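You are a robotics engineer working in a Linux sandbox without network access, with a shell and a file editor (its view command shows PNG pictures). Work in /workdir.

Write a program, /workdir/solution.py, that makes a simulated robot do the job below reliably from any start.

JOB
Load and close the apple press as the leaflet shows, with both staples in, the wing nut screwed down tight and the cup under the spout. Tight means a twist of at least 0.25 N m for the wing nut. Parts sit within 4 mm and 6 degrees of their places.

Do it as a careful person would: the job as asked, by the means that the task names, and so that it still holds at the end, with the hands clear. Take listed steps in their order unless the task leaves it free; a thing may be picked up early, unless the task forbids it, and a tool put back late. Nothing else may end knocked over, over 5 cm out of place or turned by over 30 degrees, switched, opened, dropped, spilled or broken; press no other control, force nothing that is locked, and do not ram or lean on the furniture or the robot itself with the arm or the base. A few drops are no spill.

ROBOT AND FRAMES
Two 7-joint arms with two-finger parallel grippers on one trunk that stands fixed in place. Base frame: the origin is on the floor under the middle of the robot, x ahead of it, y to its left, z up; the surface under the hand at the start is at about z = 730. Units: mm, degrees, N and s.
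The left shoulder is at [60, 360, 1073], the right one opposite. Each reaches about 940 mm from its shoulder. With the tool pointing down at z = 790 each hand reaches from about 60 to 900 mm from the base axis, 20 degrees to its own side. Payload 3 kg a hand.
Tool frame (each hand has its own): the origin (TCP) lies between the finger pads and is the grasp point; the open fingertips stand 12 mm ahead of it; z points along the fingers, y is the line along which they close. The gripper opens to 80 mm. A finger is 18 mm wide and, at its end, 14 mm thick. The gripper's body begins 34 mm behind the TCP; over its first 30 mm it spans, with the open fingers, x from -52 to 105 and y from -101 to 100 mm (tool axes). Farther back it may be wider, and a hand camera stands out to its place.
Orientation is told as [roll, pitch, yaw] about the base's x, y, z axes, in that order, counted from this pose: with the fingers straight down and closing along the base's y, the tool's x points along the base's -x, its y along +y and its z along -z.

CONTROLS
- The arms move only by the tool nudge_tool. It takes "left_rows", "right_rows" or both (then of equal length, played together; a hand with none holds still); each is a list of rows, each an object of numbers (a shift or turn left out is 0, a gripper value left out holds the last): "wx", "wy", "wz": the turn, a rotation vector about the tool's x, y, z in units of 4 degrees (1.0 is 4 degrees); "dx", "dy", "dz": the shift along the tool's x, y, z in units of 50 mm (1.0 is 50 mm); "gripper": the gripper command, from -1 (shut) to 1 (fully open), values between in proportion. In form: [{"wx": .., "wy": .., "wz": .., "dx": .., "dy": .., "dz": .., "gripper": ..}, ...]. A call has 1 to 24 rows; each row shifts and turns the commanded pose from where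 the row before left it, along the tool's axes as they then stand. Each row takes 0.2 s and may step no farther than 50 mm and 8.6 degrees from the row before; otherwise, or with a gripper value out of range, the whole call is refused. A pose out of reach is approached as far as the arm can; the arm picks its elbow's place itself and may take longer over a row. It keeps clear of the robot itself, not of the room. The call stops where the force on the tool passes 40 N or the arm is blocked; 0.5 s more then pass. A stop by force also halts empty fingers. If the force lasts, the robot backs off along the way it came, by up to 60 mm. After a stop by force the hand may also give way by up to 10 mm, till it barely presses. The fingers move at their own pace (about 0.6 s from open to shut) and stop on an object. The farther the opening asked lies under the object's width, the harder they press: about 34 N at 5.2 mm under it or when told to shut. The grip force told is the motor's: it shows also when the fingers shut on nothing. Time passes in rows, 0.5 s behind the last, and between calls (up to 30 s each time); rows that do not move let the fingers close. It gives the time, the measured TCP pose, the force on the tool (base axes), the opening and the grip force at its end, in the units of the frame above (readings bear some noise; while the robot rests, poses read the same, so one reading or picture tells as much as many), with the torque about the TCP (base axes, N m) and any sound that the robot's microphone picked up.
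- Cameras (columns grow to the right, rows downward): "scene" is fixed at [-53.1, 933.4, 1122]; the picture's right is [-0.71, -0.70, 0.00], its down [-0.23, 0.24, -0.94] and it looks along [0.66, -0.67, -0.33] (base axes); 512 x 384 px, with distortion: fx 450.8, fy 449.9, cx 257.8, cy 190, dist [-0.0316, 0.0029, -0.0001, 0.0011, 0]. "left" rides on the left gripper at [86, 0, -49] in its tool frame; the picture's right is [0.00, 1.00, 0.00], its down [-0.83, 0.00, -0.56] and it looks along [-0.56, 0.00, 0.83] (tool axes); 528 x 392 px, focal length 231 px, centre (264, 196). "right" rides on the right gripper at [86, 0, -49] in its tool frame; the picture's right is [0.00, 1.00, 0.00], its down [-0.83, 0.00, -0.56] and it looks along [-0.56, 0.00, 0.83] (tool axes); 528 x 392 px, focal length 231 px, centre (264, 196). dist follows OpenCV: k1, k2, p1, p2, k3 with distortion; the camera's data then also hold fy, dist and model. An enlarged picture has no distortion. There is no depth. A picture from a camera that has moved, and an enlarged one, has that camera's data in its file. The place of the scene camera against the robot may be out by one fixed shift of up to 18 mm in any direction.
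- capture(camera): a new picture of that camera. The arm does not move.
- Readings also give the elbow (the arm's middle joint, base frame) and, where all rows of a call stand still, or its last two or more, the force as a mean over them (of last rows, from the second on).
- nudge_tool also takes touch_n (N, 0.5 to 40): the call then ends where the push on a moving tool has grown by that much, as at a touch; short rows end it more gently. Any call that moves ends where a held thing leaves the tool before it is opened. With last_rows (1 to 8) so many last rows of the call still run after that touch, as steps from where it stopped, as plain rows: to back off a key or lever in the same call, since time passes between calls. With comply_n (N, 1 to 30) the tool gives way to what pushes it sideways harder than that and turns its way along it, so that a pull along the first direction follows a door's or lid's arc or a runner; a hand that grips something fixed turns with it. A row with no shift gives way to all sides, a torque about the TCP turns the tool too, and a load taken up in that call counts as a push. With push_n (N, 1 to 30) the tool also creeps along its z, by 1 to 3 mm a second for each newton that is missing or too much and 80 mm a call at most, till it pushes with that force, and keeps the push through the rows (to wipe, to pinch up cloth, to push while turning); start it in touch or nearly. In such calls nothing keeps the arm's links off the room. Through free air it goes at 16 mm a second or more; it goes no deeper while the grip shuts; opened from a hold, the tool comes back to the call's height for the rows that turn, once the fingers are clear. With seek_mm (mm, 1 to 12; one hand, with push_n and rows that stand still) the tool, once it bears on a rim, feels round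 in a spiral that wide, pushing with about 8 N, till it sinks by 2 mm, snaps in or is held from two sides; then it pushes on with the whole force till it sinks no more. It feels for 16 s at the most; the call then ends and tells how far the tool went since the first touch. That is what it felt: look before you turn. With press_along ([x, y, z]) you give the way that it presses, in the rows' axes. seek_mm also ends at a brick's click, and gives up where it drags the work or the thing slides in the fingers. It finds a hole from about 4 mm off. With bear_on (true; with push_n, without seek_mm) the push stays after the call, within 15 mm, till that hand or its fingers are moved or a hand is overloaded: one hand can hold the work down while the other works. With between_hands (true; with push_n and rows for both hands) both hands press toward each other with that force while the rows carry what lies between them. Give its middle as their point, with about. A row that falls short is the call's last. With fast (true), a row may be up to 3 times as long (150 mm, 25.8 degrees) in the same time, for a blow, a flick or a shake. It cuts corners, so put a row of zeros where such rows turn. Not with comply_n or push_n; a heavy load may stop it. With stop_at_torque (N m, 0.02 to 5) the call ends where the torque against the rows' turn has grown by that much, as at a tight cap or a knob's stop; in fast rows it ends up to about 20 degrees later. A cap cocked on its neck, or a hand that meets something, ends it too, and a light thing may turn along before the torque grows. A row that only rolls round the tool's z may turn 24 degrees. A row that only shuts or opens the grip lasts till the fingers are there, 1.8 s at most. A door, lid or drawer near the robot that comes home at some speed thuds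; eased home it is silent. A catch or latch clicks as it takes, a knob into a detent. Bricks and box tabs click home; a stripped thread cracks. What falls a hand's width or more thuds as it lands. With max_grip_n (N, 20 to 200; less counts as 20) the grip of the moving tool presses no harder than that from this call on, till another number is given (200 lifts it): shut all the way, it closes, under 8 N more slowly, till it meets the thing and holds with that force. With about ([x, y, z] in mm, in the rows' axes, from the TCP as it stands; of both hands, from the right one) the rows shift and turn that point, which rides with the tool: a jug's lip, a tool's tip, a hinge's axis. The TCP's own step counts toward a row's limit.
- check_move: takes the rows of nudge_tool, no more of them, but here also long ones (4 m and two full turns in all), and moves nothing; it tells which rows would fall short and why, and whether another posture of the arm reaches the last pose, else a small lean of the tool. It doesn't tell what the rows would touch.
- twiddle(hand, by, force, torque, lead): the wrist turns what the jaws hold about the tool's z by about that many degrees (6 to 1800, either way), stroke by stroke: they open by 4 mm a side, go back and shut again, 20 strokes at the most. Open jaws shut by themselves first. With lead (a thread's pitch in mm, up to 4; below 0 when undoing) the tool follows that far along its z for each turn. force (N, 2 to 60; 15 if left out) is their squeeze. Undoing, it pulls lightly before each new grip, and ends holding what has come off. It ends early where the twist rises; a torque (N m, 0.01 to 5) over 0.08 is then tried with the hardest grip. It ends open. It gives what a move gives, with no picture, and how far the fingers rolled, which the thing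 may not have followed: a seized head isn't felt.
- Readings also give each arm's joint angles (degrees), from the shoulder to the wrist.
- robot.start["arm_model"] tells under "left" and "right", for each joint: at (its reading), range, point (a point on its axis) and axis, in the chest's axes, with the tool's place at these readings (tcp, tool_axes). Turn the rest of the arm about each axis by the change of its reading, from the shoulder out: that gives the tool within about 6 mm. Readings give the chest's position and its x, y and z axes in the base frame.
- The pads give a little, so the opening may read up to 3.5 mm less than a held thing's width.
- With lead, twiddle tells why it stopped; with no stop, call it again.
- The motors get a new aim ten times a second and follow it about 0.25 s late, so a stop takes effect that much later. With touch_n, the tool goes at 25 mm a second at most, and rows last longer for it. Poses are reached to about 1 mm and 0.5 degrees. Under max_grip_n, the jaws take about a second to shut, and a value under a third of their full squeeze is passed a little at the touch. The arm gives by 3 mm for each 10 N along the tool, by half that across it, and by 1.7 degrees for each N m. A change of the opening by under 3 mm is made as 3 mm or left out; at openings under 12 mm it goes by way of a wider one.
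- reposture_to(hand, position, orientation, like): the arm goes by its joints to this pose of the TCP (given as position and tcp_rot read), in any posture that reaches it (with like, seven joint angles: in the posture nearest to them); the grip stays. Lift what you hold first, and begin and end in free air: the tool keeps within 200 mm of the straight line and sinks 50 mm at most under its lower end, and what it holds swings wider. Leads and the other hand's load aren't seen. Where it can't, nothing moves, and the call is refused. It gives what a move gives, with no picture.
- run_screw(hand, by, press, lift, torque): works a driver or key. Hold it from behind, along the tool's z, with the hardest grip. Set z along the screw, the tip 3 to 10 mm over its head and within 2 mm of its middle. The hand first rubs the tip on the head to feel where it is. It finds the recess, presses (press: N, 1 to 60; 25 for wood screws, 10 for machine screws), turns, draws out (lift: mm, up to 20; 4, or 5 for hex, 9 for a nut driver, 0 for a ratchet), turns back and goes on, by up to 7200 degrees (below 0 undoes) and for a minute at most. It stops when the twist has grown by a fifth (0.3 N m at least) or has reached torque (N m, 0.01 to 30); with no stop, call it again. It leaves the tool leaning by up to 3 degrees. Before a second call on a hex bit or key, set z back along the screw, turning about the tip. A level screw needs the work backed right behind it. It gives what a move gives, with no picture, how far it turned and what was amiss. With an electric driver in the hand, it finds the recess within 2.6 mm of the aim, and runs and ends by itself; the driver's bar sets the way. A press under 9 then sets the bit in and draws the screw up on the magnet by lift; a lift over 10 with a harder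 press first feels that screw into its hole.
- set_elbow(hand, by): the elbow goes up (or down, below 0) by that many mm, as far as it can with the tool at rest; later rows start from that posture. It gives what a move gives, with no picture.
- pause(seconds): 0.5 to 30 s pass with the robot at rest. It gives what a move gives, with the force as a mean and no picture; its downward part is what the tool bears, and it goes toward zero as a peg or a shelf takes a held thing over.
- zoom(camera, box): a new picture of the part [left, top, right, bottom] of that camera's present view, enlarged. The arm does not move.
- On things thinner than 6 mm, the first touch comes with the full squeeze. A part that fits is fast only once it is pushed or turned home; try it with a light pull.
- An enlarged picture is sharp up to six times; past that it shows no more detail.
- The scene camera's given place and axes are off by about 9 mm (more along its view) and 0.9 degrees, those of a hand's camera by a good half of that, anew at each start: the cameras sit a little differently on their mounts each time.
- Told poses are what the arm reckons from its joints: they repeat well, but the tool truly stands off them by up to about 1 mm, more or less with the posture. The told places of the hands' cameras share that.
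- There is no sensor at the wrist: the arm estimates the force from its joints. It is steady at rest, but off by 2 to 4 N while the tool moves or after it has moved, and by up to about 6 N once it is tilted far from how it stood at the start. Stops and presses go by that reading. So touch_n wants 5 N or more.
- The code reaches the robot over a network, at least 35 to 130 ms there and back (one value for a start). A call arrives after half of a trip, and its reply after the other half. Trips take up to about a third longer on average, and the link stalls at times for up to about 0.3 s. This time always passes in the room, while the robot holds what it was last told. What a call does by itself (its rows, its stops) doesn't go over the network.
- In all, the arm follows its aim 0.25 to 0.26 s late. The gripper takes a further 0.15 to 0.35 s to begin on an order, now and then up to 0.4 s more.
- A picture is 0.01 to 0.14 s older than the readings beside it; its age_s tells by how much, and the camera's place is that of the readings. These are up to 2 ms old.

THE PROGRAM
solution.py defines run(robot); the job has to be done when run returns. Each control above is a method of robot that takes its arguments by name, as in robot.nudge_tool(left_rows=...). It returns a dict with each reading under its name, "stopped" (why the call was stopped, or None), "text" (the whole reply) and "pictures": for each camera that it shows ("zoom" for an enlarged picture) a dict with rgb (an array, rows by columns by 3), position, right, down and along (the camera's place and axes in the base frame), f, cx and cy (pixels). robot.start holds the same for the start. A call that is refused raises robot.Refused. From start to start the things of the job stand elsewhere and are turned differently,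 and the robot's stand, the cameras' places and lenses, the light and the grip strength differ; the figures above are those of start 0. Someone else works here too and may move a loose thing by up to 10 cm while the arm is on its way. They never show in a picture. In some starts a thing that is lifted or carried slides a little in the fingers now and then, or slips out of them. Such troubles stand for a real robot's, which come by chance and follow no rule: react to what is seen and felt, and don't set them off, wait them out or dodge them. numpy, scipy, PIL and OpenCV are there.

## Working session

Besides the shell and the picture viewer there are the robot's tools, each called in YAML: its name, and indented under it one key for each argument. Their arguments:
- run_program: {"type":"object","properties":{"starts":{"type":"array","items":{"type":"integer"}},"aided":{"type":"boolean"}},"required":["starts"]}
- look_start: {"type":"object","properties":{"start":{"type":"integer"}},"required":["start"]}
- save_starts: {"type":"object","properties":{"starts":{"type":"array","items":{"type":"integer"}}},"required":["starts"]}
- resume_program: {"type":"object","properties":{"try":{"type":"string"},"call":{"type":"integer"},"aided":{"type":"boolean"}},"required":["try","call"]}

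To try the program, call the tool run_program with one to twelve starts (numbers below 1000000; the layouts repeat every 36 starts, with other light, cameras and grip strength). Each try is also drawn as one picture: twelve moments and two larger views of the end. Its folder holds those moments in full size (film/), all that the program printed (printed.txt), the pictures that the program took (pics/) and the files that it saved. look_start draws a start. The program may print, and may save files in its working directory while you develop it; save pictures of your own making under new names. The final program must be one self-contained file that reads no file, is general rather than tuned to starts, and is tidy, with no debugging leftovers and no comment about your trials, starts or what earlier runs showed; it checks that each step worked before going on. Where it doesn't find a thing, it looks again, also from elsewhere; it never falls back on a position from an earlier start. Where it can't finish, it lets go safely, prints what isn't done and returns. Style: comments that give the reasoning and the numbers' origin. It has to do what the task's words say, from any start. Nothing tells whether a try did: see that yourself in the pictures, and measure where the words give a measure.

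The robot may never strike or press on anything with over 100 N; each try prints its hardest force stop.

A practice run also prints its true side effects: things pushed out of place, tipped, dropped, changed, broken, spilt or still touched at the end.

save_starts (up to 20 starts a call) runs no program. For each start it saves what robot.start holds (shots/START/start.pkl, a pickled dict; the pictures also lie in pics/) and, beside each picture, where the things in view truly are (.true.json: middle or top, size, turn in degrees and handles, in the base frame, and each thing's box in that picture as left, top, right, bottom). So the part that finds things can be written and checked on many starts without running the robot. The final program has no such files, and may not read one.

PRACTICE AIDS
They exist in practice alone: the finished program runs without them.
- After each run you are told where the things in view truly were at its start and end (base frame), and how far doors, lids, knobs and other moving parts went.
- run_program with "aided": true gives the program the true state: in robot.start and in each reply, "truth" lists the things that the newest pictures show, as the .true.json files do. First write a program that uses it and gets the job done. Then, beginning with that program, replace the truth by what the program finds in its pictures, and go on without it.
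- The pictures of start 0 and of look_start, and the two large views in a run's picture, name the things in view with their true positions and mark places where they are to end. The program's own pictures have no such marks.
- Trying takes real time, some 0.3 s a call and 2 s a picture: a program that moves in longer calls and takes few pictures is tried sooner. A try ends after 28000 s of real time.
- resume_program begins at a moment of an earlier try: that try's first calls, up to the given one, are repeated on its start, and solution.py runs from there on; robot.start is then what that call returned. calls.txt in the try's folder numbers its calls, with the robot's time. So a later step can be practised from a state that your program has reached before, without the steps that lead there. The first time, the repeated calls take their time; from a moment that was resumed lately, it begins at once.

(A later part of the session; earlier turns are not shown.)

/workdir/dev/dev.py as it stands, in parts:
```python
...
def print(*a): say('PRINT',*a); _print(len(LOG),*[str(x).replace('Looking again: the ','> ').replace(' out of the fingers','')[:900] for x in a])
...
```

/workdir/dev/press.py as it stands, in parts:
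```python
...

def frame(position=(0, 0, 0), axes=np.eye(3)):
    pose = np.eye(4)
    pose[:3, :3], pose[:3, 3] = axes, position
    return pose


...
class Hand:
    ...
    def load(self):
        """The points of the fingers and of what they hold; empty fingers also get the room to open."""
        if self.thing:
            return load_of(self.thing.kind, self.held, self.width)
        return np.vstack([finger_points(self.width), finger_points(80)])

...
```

View /workdir/tmp/a.png

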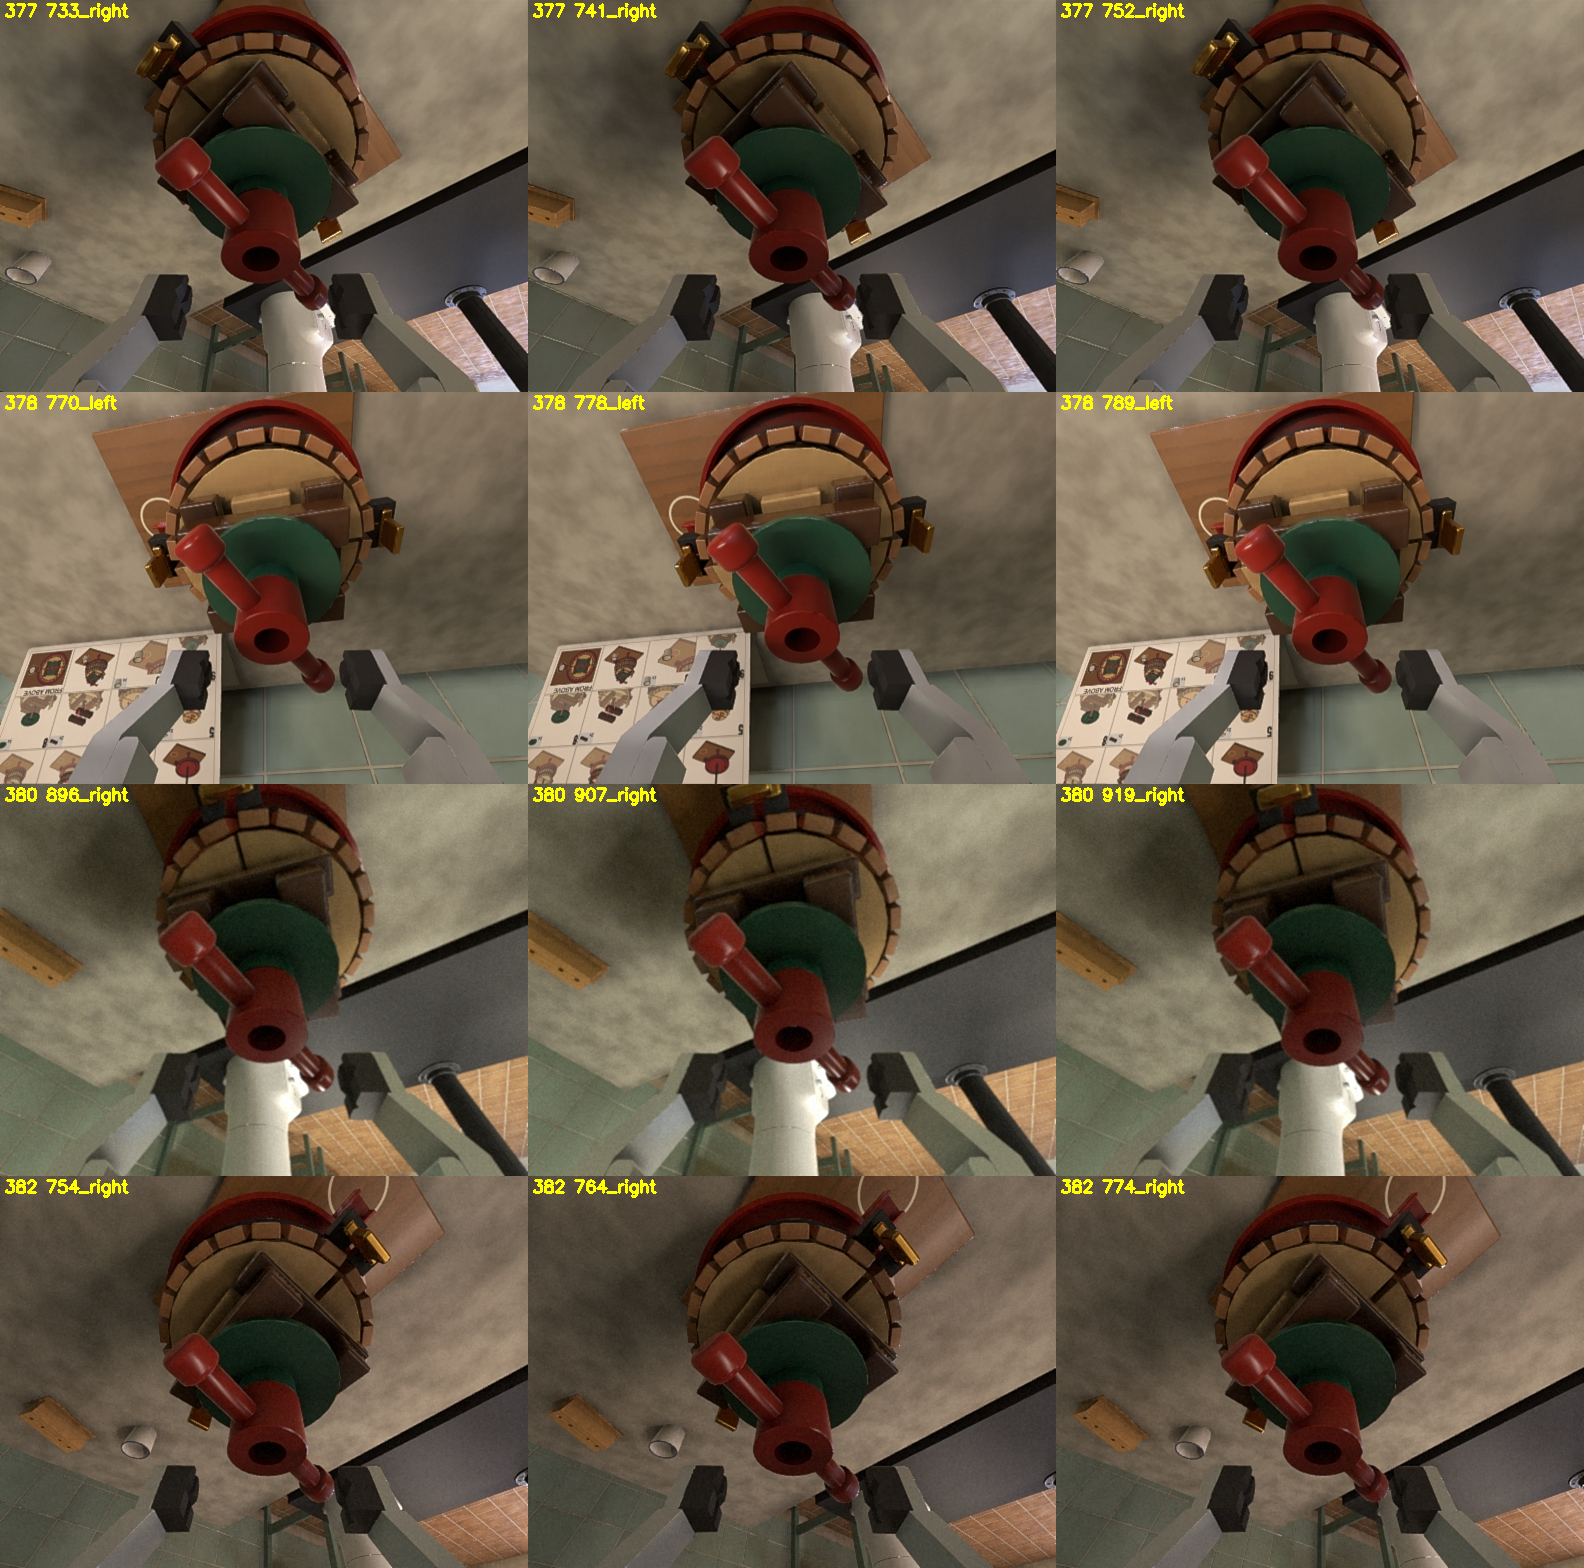

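View /workdir/tmp/b.png

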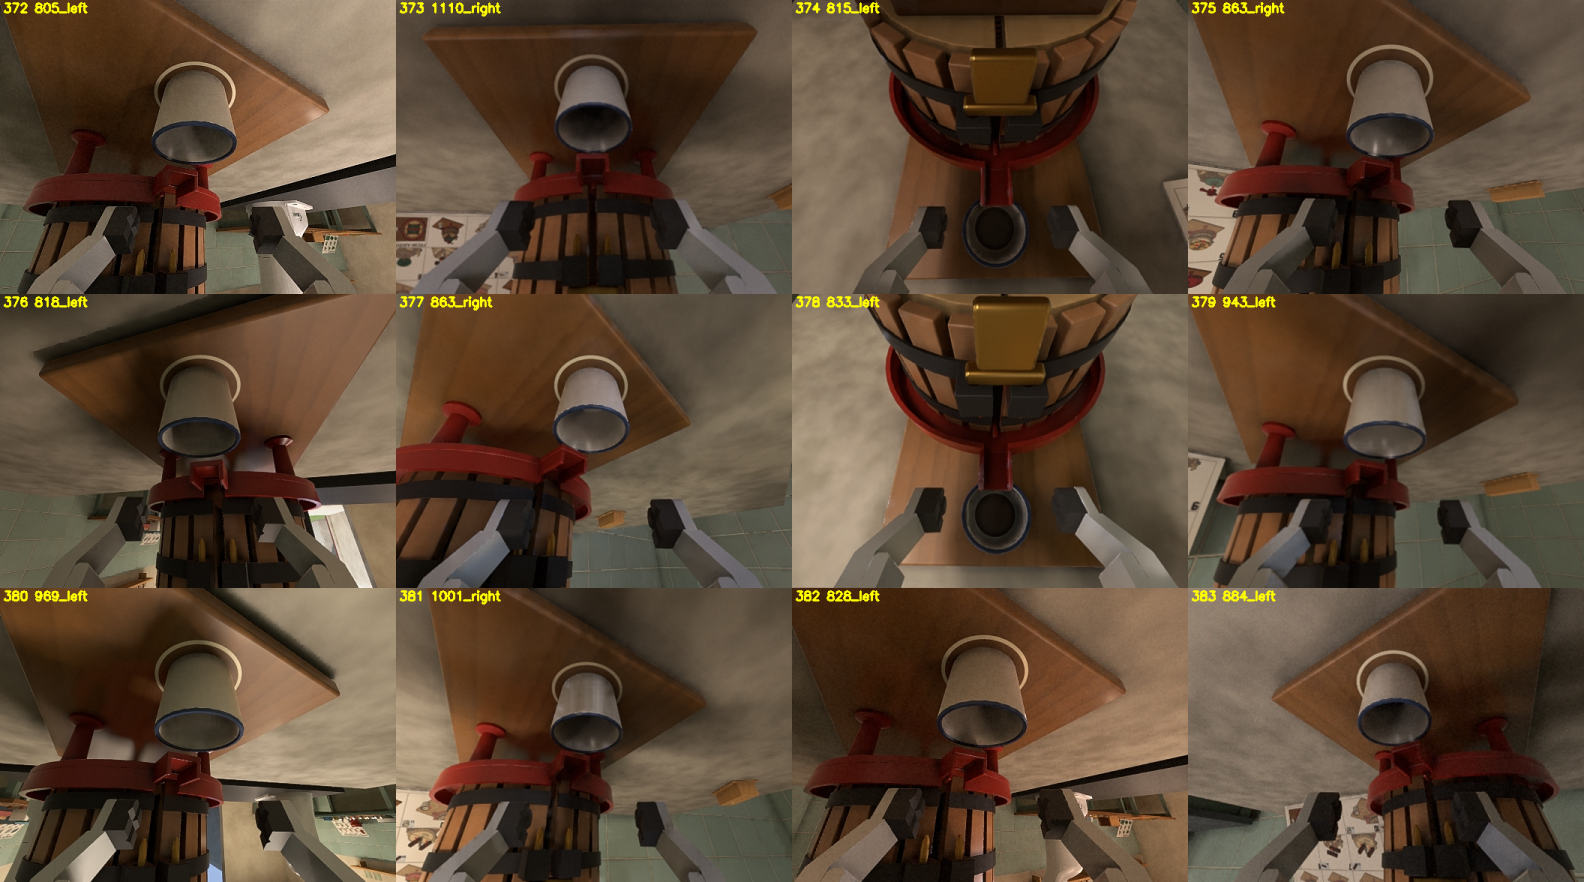

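```bash
cd /workdir && python3 - <<'EOF'
import cv2,glob,json,sys,numpy as np
sys.path.insert(0,'dev')
from press import *
def pics(s):
    for f in sorted(glob.glob(f'runs/073_start{s}/pics/*.png'),key=lambda f:int(f.split('/')[-1].split('_')[0])):
        if 'scene' not in f: yield f,json.load(open(f[:-4]+'.json'))
def tile(f,s):
    im=cv2.imread(f); cv2.putText(im,f"{s} {f.split('/')[-1][:-4]}",(4,16),0,0.55,(0,255,255),2); return im
f0,j0=next(pics(380)); print(j0)
def at(j,p):
    d=np.array(p)-j['position']; z=d@j['along']; return z, j['cx']+j['f']*(d@j['right'])/z, j['cy']+j['f']*(d@j['down'])/z
screw=np.array([396.5,153]); rear=[*(screw-95*np.array([np.cos(np.radians(-16)),np.sin(np.radians(-16))])),890]
c=[]
for f,j in pics(380):
    z,u,v=at(j,rear); n=int(f.split('/')[-1].split('_')[0])
    if z>30 and 30<u<500 and 20<v<330 and n>560: c.append((n,round(z),round(u),round(v)))
print(c)
EOF
```

```text
{'position': [396.4, 52.0, 1037.5], 'right': [-0.0009, 1.0, -0.0006], 'down': [0.8273, 0.001, 0.5618], 'along': [0.5618, 0.0001, -0.8273], 'f': 230.7, 'cx': 264.0, 'cy': 196.0, 'age_s': 0.039}
[(572, 95, 494, 61), (574, 115, 456, 145), (582, 105, 472, 158), (584, 129, 434, 133), (608, 134, 33, 213), (617, 137, 38, 214), (619, 166, 76, 203), (646, 142, 206, 260), (648, 143, 176, 258), (657, 144, 178, 258), (659, 174, 192, 255), (682, 126, 369, 31), (684, 127, 319, 33), (693, 140, 318, 44), (695, 169, 310, 63), (717, 125, 165, 29), (719, 125, 209, 29), (727, 140, 216, 43), (729, 169, 224, 63), (751, 237, 264, 255), (753, 237, 263, 254), (761, 224, 263, 266), (763, 249, 263, 242), (786, 131, 209, 22), (788, 131, 215, 23), (795, 254, 291, 236), (806, 252, 293, 235), (814, 251, 288, 237), (826, 250, 288, 239), (837, 248, 287, 241), (846, 248, 286, 241), (854, 248, 285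, 240), (866, 246, 286, 242), (876, 248, 286, 241), (885, 246, 284, 244), (896, 244, 285, 241), (907, 245, 284, 243), (919, 243, 284, 246)]
```

```bash
cd /workdir && python3 - <<'EOF'
import cv2,glob,json,numpy as np
def pics(s):
    for f in sorted(glob.glob(f'runs/073_start{s}/pics/*.png'),key=lambda f:int(f.split('/')[-1].split('_')[0])):
        if 'scene' not in f: yield f,json.load(open(f[:-4]+'.json'))
def tile(f,s):
    im=cv2.imread(f); im=np.uint8(255*(im/255.)**0.75); cv2.putText(im,f"{s} {f.split('/')[-1][:-4]}",(4,16),0,0.55,(0,255,255),2); return im
ims=[tile(glob.glob(f'runs/073_start380/pics/{n}_*.png')[0],380) for n in (659,729,788)]
# the look after the second staple was let go shows both bags in the closed basket
ST={373:(492,273,-172),374:(613,201,-90),375:(596,97,-172),377:(440,110,-175),378:(585,235,-90),381:(440,264,170)}
def tcp(j):
    R=np.array([j['right'],j['down'],j['along']]).T; C=np.array([[0,-0.827,-0.562],[1,0,0],[0,-0.562,0.827]]); T=R@C.T
    return np.array(j['position'])-T@[86,0,-49]
for s,(x,y,a) in ST.items():
    u=np.array([np.cos(np.radians(a)),np.sin(np.radians(a))]); sc=np.array([x,y])-40*u
    # first picture with a board held above its place
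    c=[f for f,j in pics(s) if abs(abs((tcp(j)[:2]-sc)@u)-95)<20 and abs(np.cross([*u,0],[*(tcp(j)[:2]-sc),0])[2])<8 and 940<tcp(j)[2]<975]
    print(s,[f.split('/')[-1] for f in c]); ims.append(tile(c[-1],s))
cv2.imwrite('tmp/a.png',np.vstack([np.hstack(ims[i:i+3]) for i in (0,3,6)]))
EOF
```

```text
373 ['333_left.png', '349_left.png', '376_left.png', '390_left.png']
374 ['240_left.png', '242_left.png', '260_left.png', '284_left.png', '286_left.png', '301_left.png']
375 ['288_left.png', '290_left.png', '307_left.png', '333_left.png', '349_left.png']
377 ['271_left.png', '290_left.png', '313_left.png', '332_left.png']
378 ['291_left.png', '293_left.png', '310_left.png', '339_left.png', '341_left.png', '358_left.png']
381 ['326_left.png', '343_left.png', '369_left.png', '371_left.png', '387_left.png']
```

View /workdir/tmp/a.png

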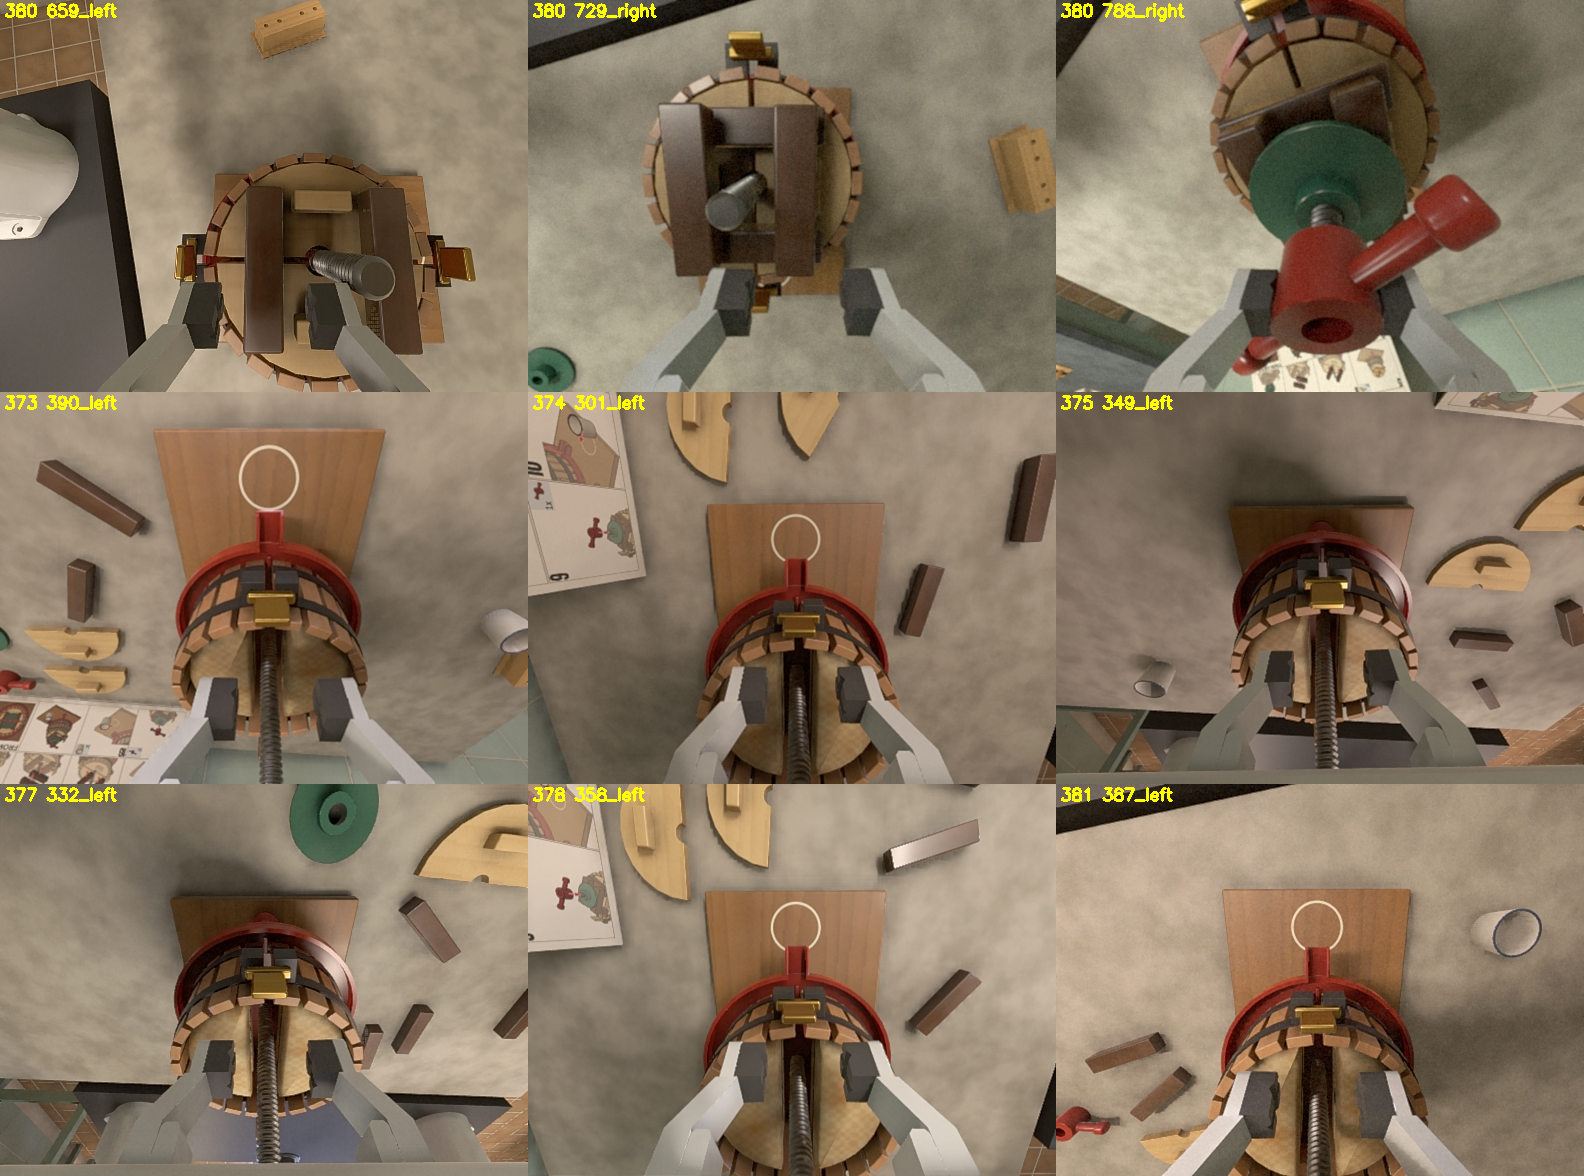

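```bash
cd /workdir && cmp solution.py runs/073_start383/solution.py && echo same && grep -n "^import\|^from" solution.py && grep -nic "open(\|pickle\|truth\|debug\|trial\|start [0-9]\|run 0" solution.py; awk 'length>120' solution.py | wc -l; cat runs/073_start*/printed.txt | grep -c "slipped"; grep -l slipped runs/073_start*/printed.txt | wc -l; grep -l "does not show where" runs/073_start*/printed.txt | wc -l
```

```text
same
18:import itertools
19:from collections import Counter
20:from contextlib import suppress
21:from dataclasses import dataclass, replace
22:from functools import cache, cached_property
24:import cv2
25:import numpy as np
26:from numpy.linalg import inv, norm
27:from scipy.ndimage import maximum_filter1d
28:from scipy.spatial import ConvexHull, cKDTree
29:from scipy.spatial.transform import Rotation
1
0
14
5
7
```

```bash
cd /workdir && grep -ni "open(\|pickle\|truth\|debug\|trial\|start [0-9]\|run 0" solution.py; sed -n 1,17p solution.py
```

```text
1477:DRAWS = np.vstack([np.zeros(6), np.random.default_rng(0).normal(size=(799, 6))])  # trial steps of a search
"""Loads and closes the apple press with two arms, guided by the hand cameras.

The order is the leaflet's: bags, basket halves, staples, boards, two layers of blocks,
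thrust plate, wing nut, cup.

The parts are found in a survey of the table and measured by fitting solid models to
the edges in the pictures. A planner picks hand and grip for each part; the screw
stands high above most places, so the hand mostly has to lean. A part that no grip
takes straight to its place is put down on a free spot first, or drawn to one.

Each part is looked at before the grip, in the hand, and in its place. Whatever does not
agree with the plan raises a Trouble; the hands then let go and look again from several
sides. A part that has tipped over is righted by passing it from hand to hand, and one
that was pushed out of its place is put on anew, after what lies on it has been taken off.

Units: mm, degrees, N. A frame or pose is a 4 x 4 matrix, in the base frame unless told otherwise.
"""
```

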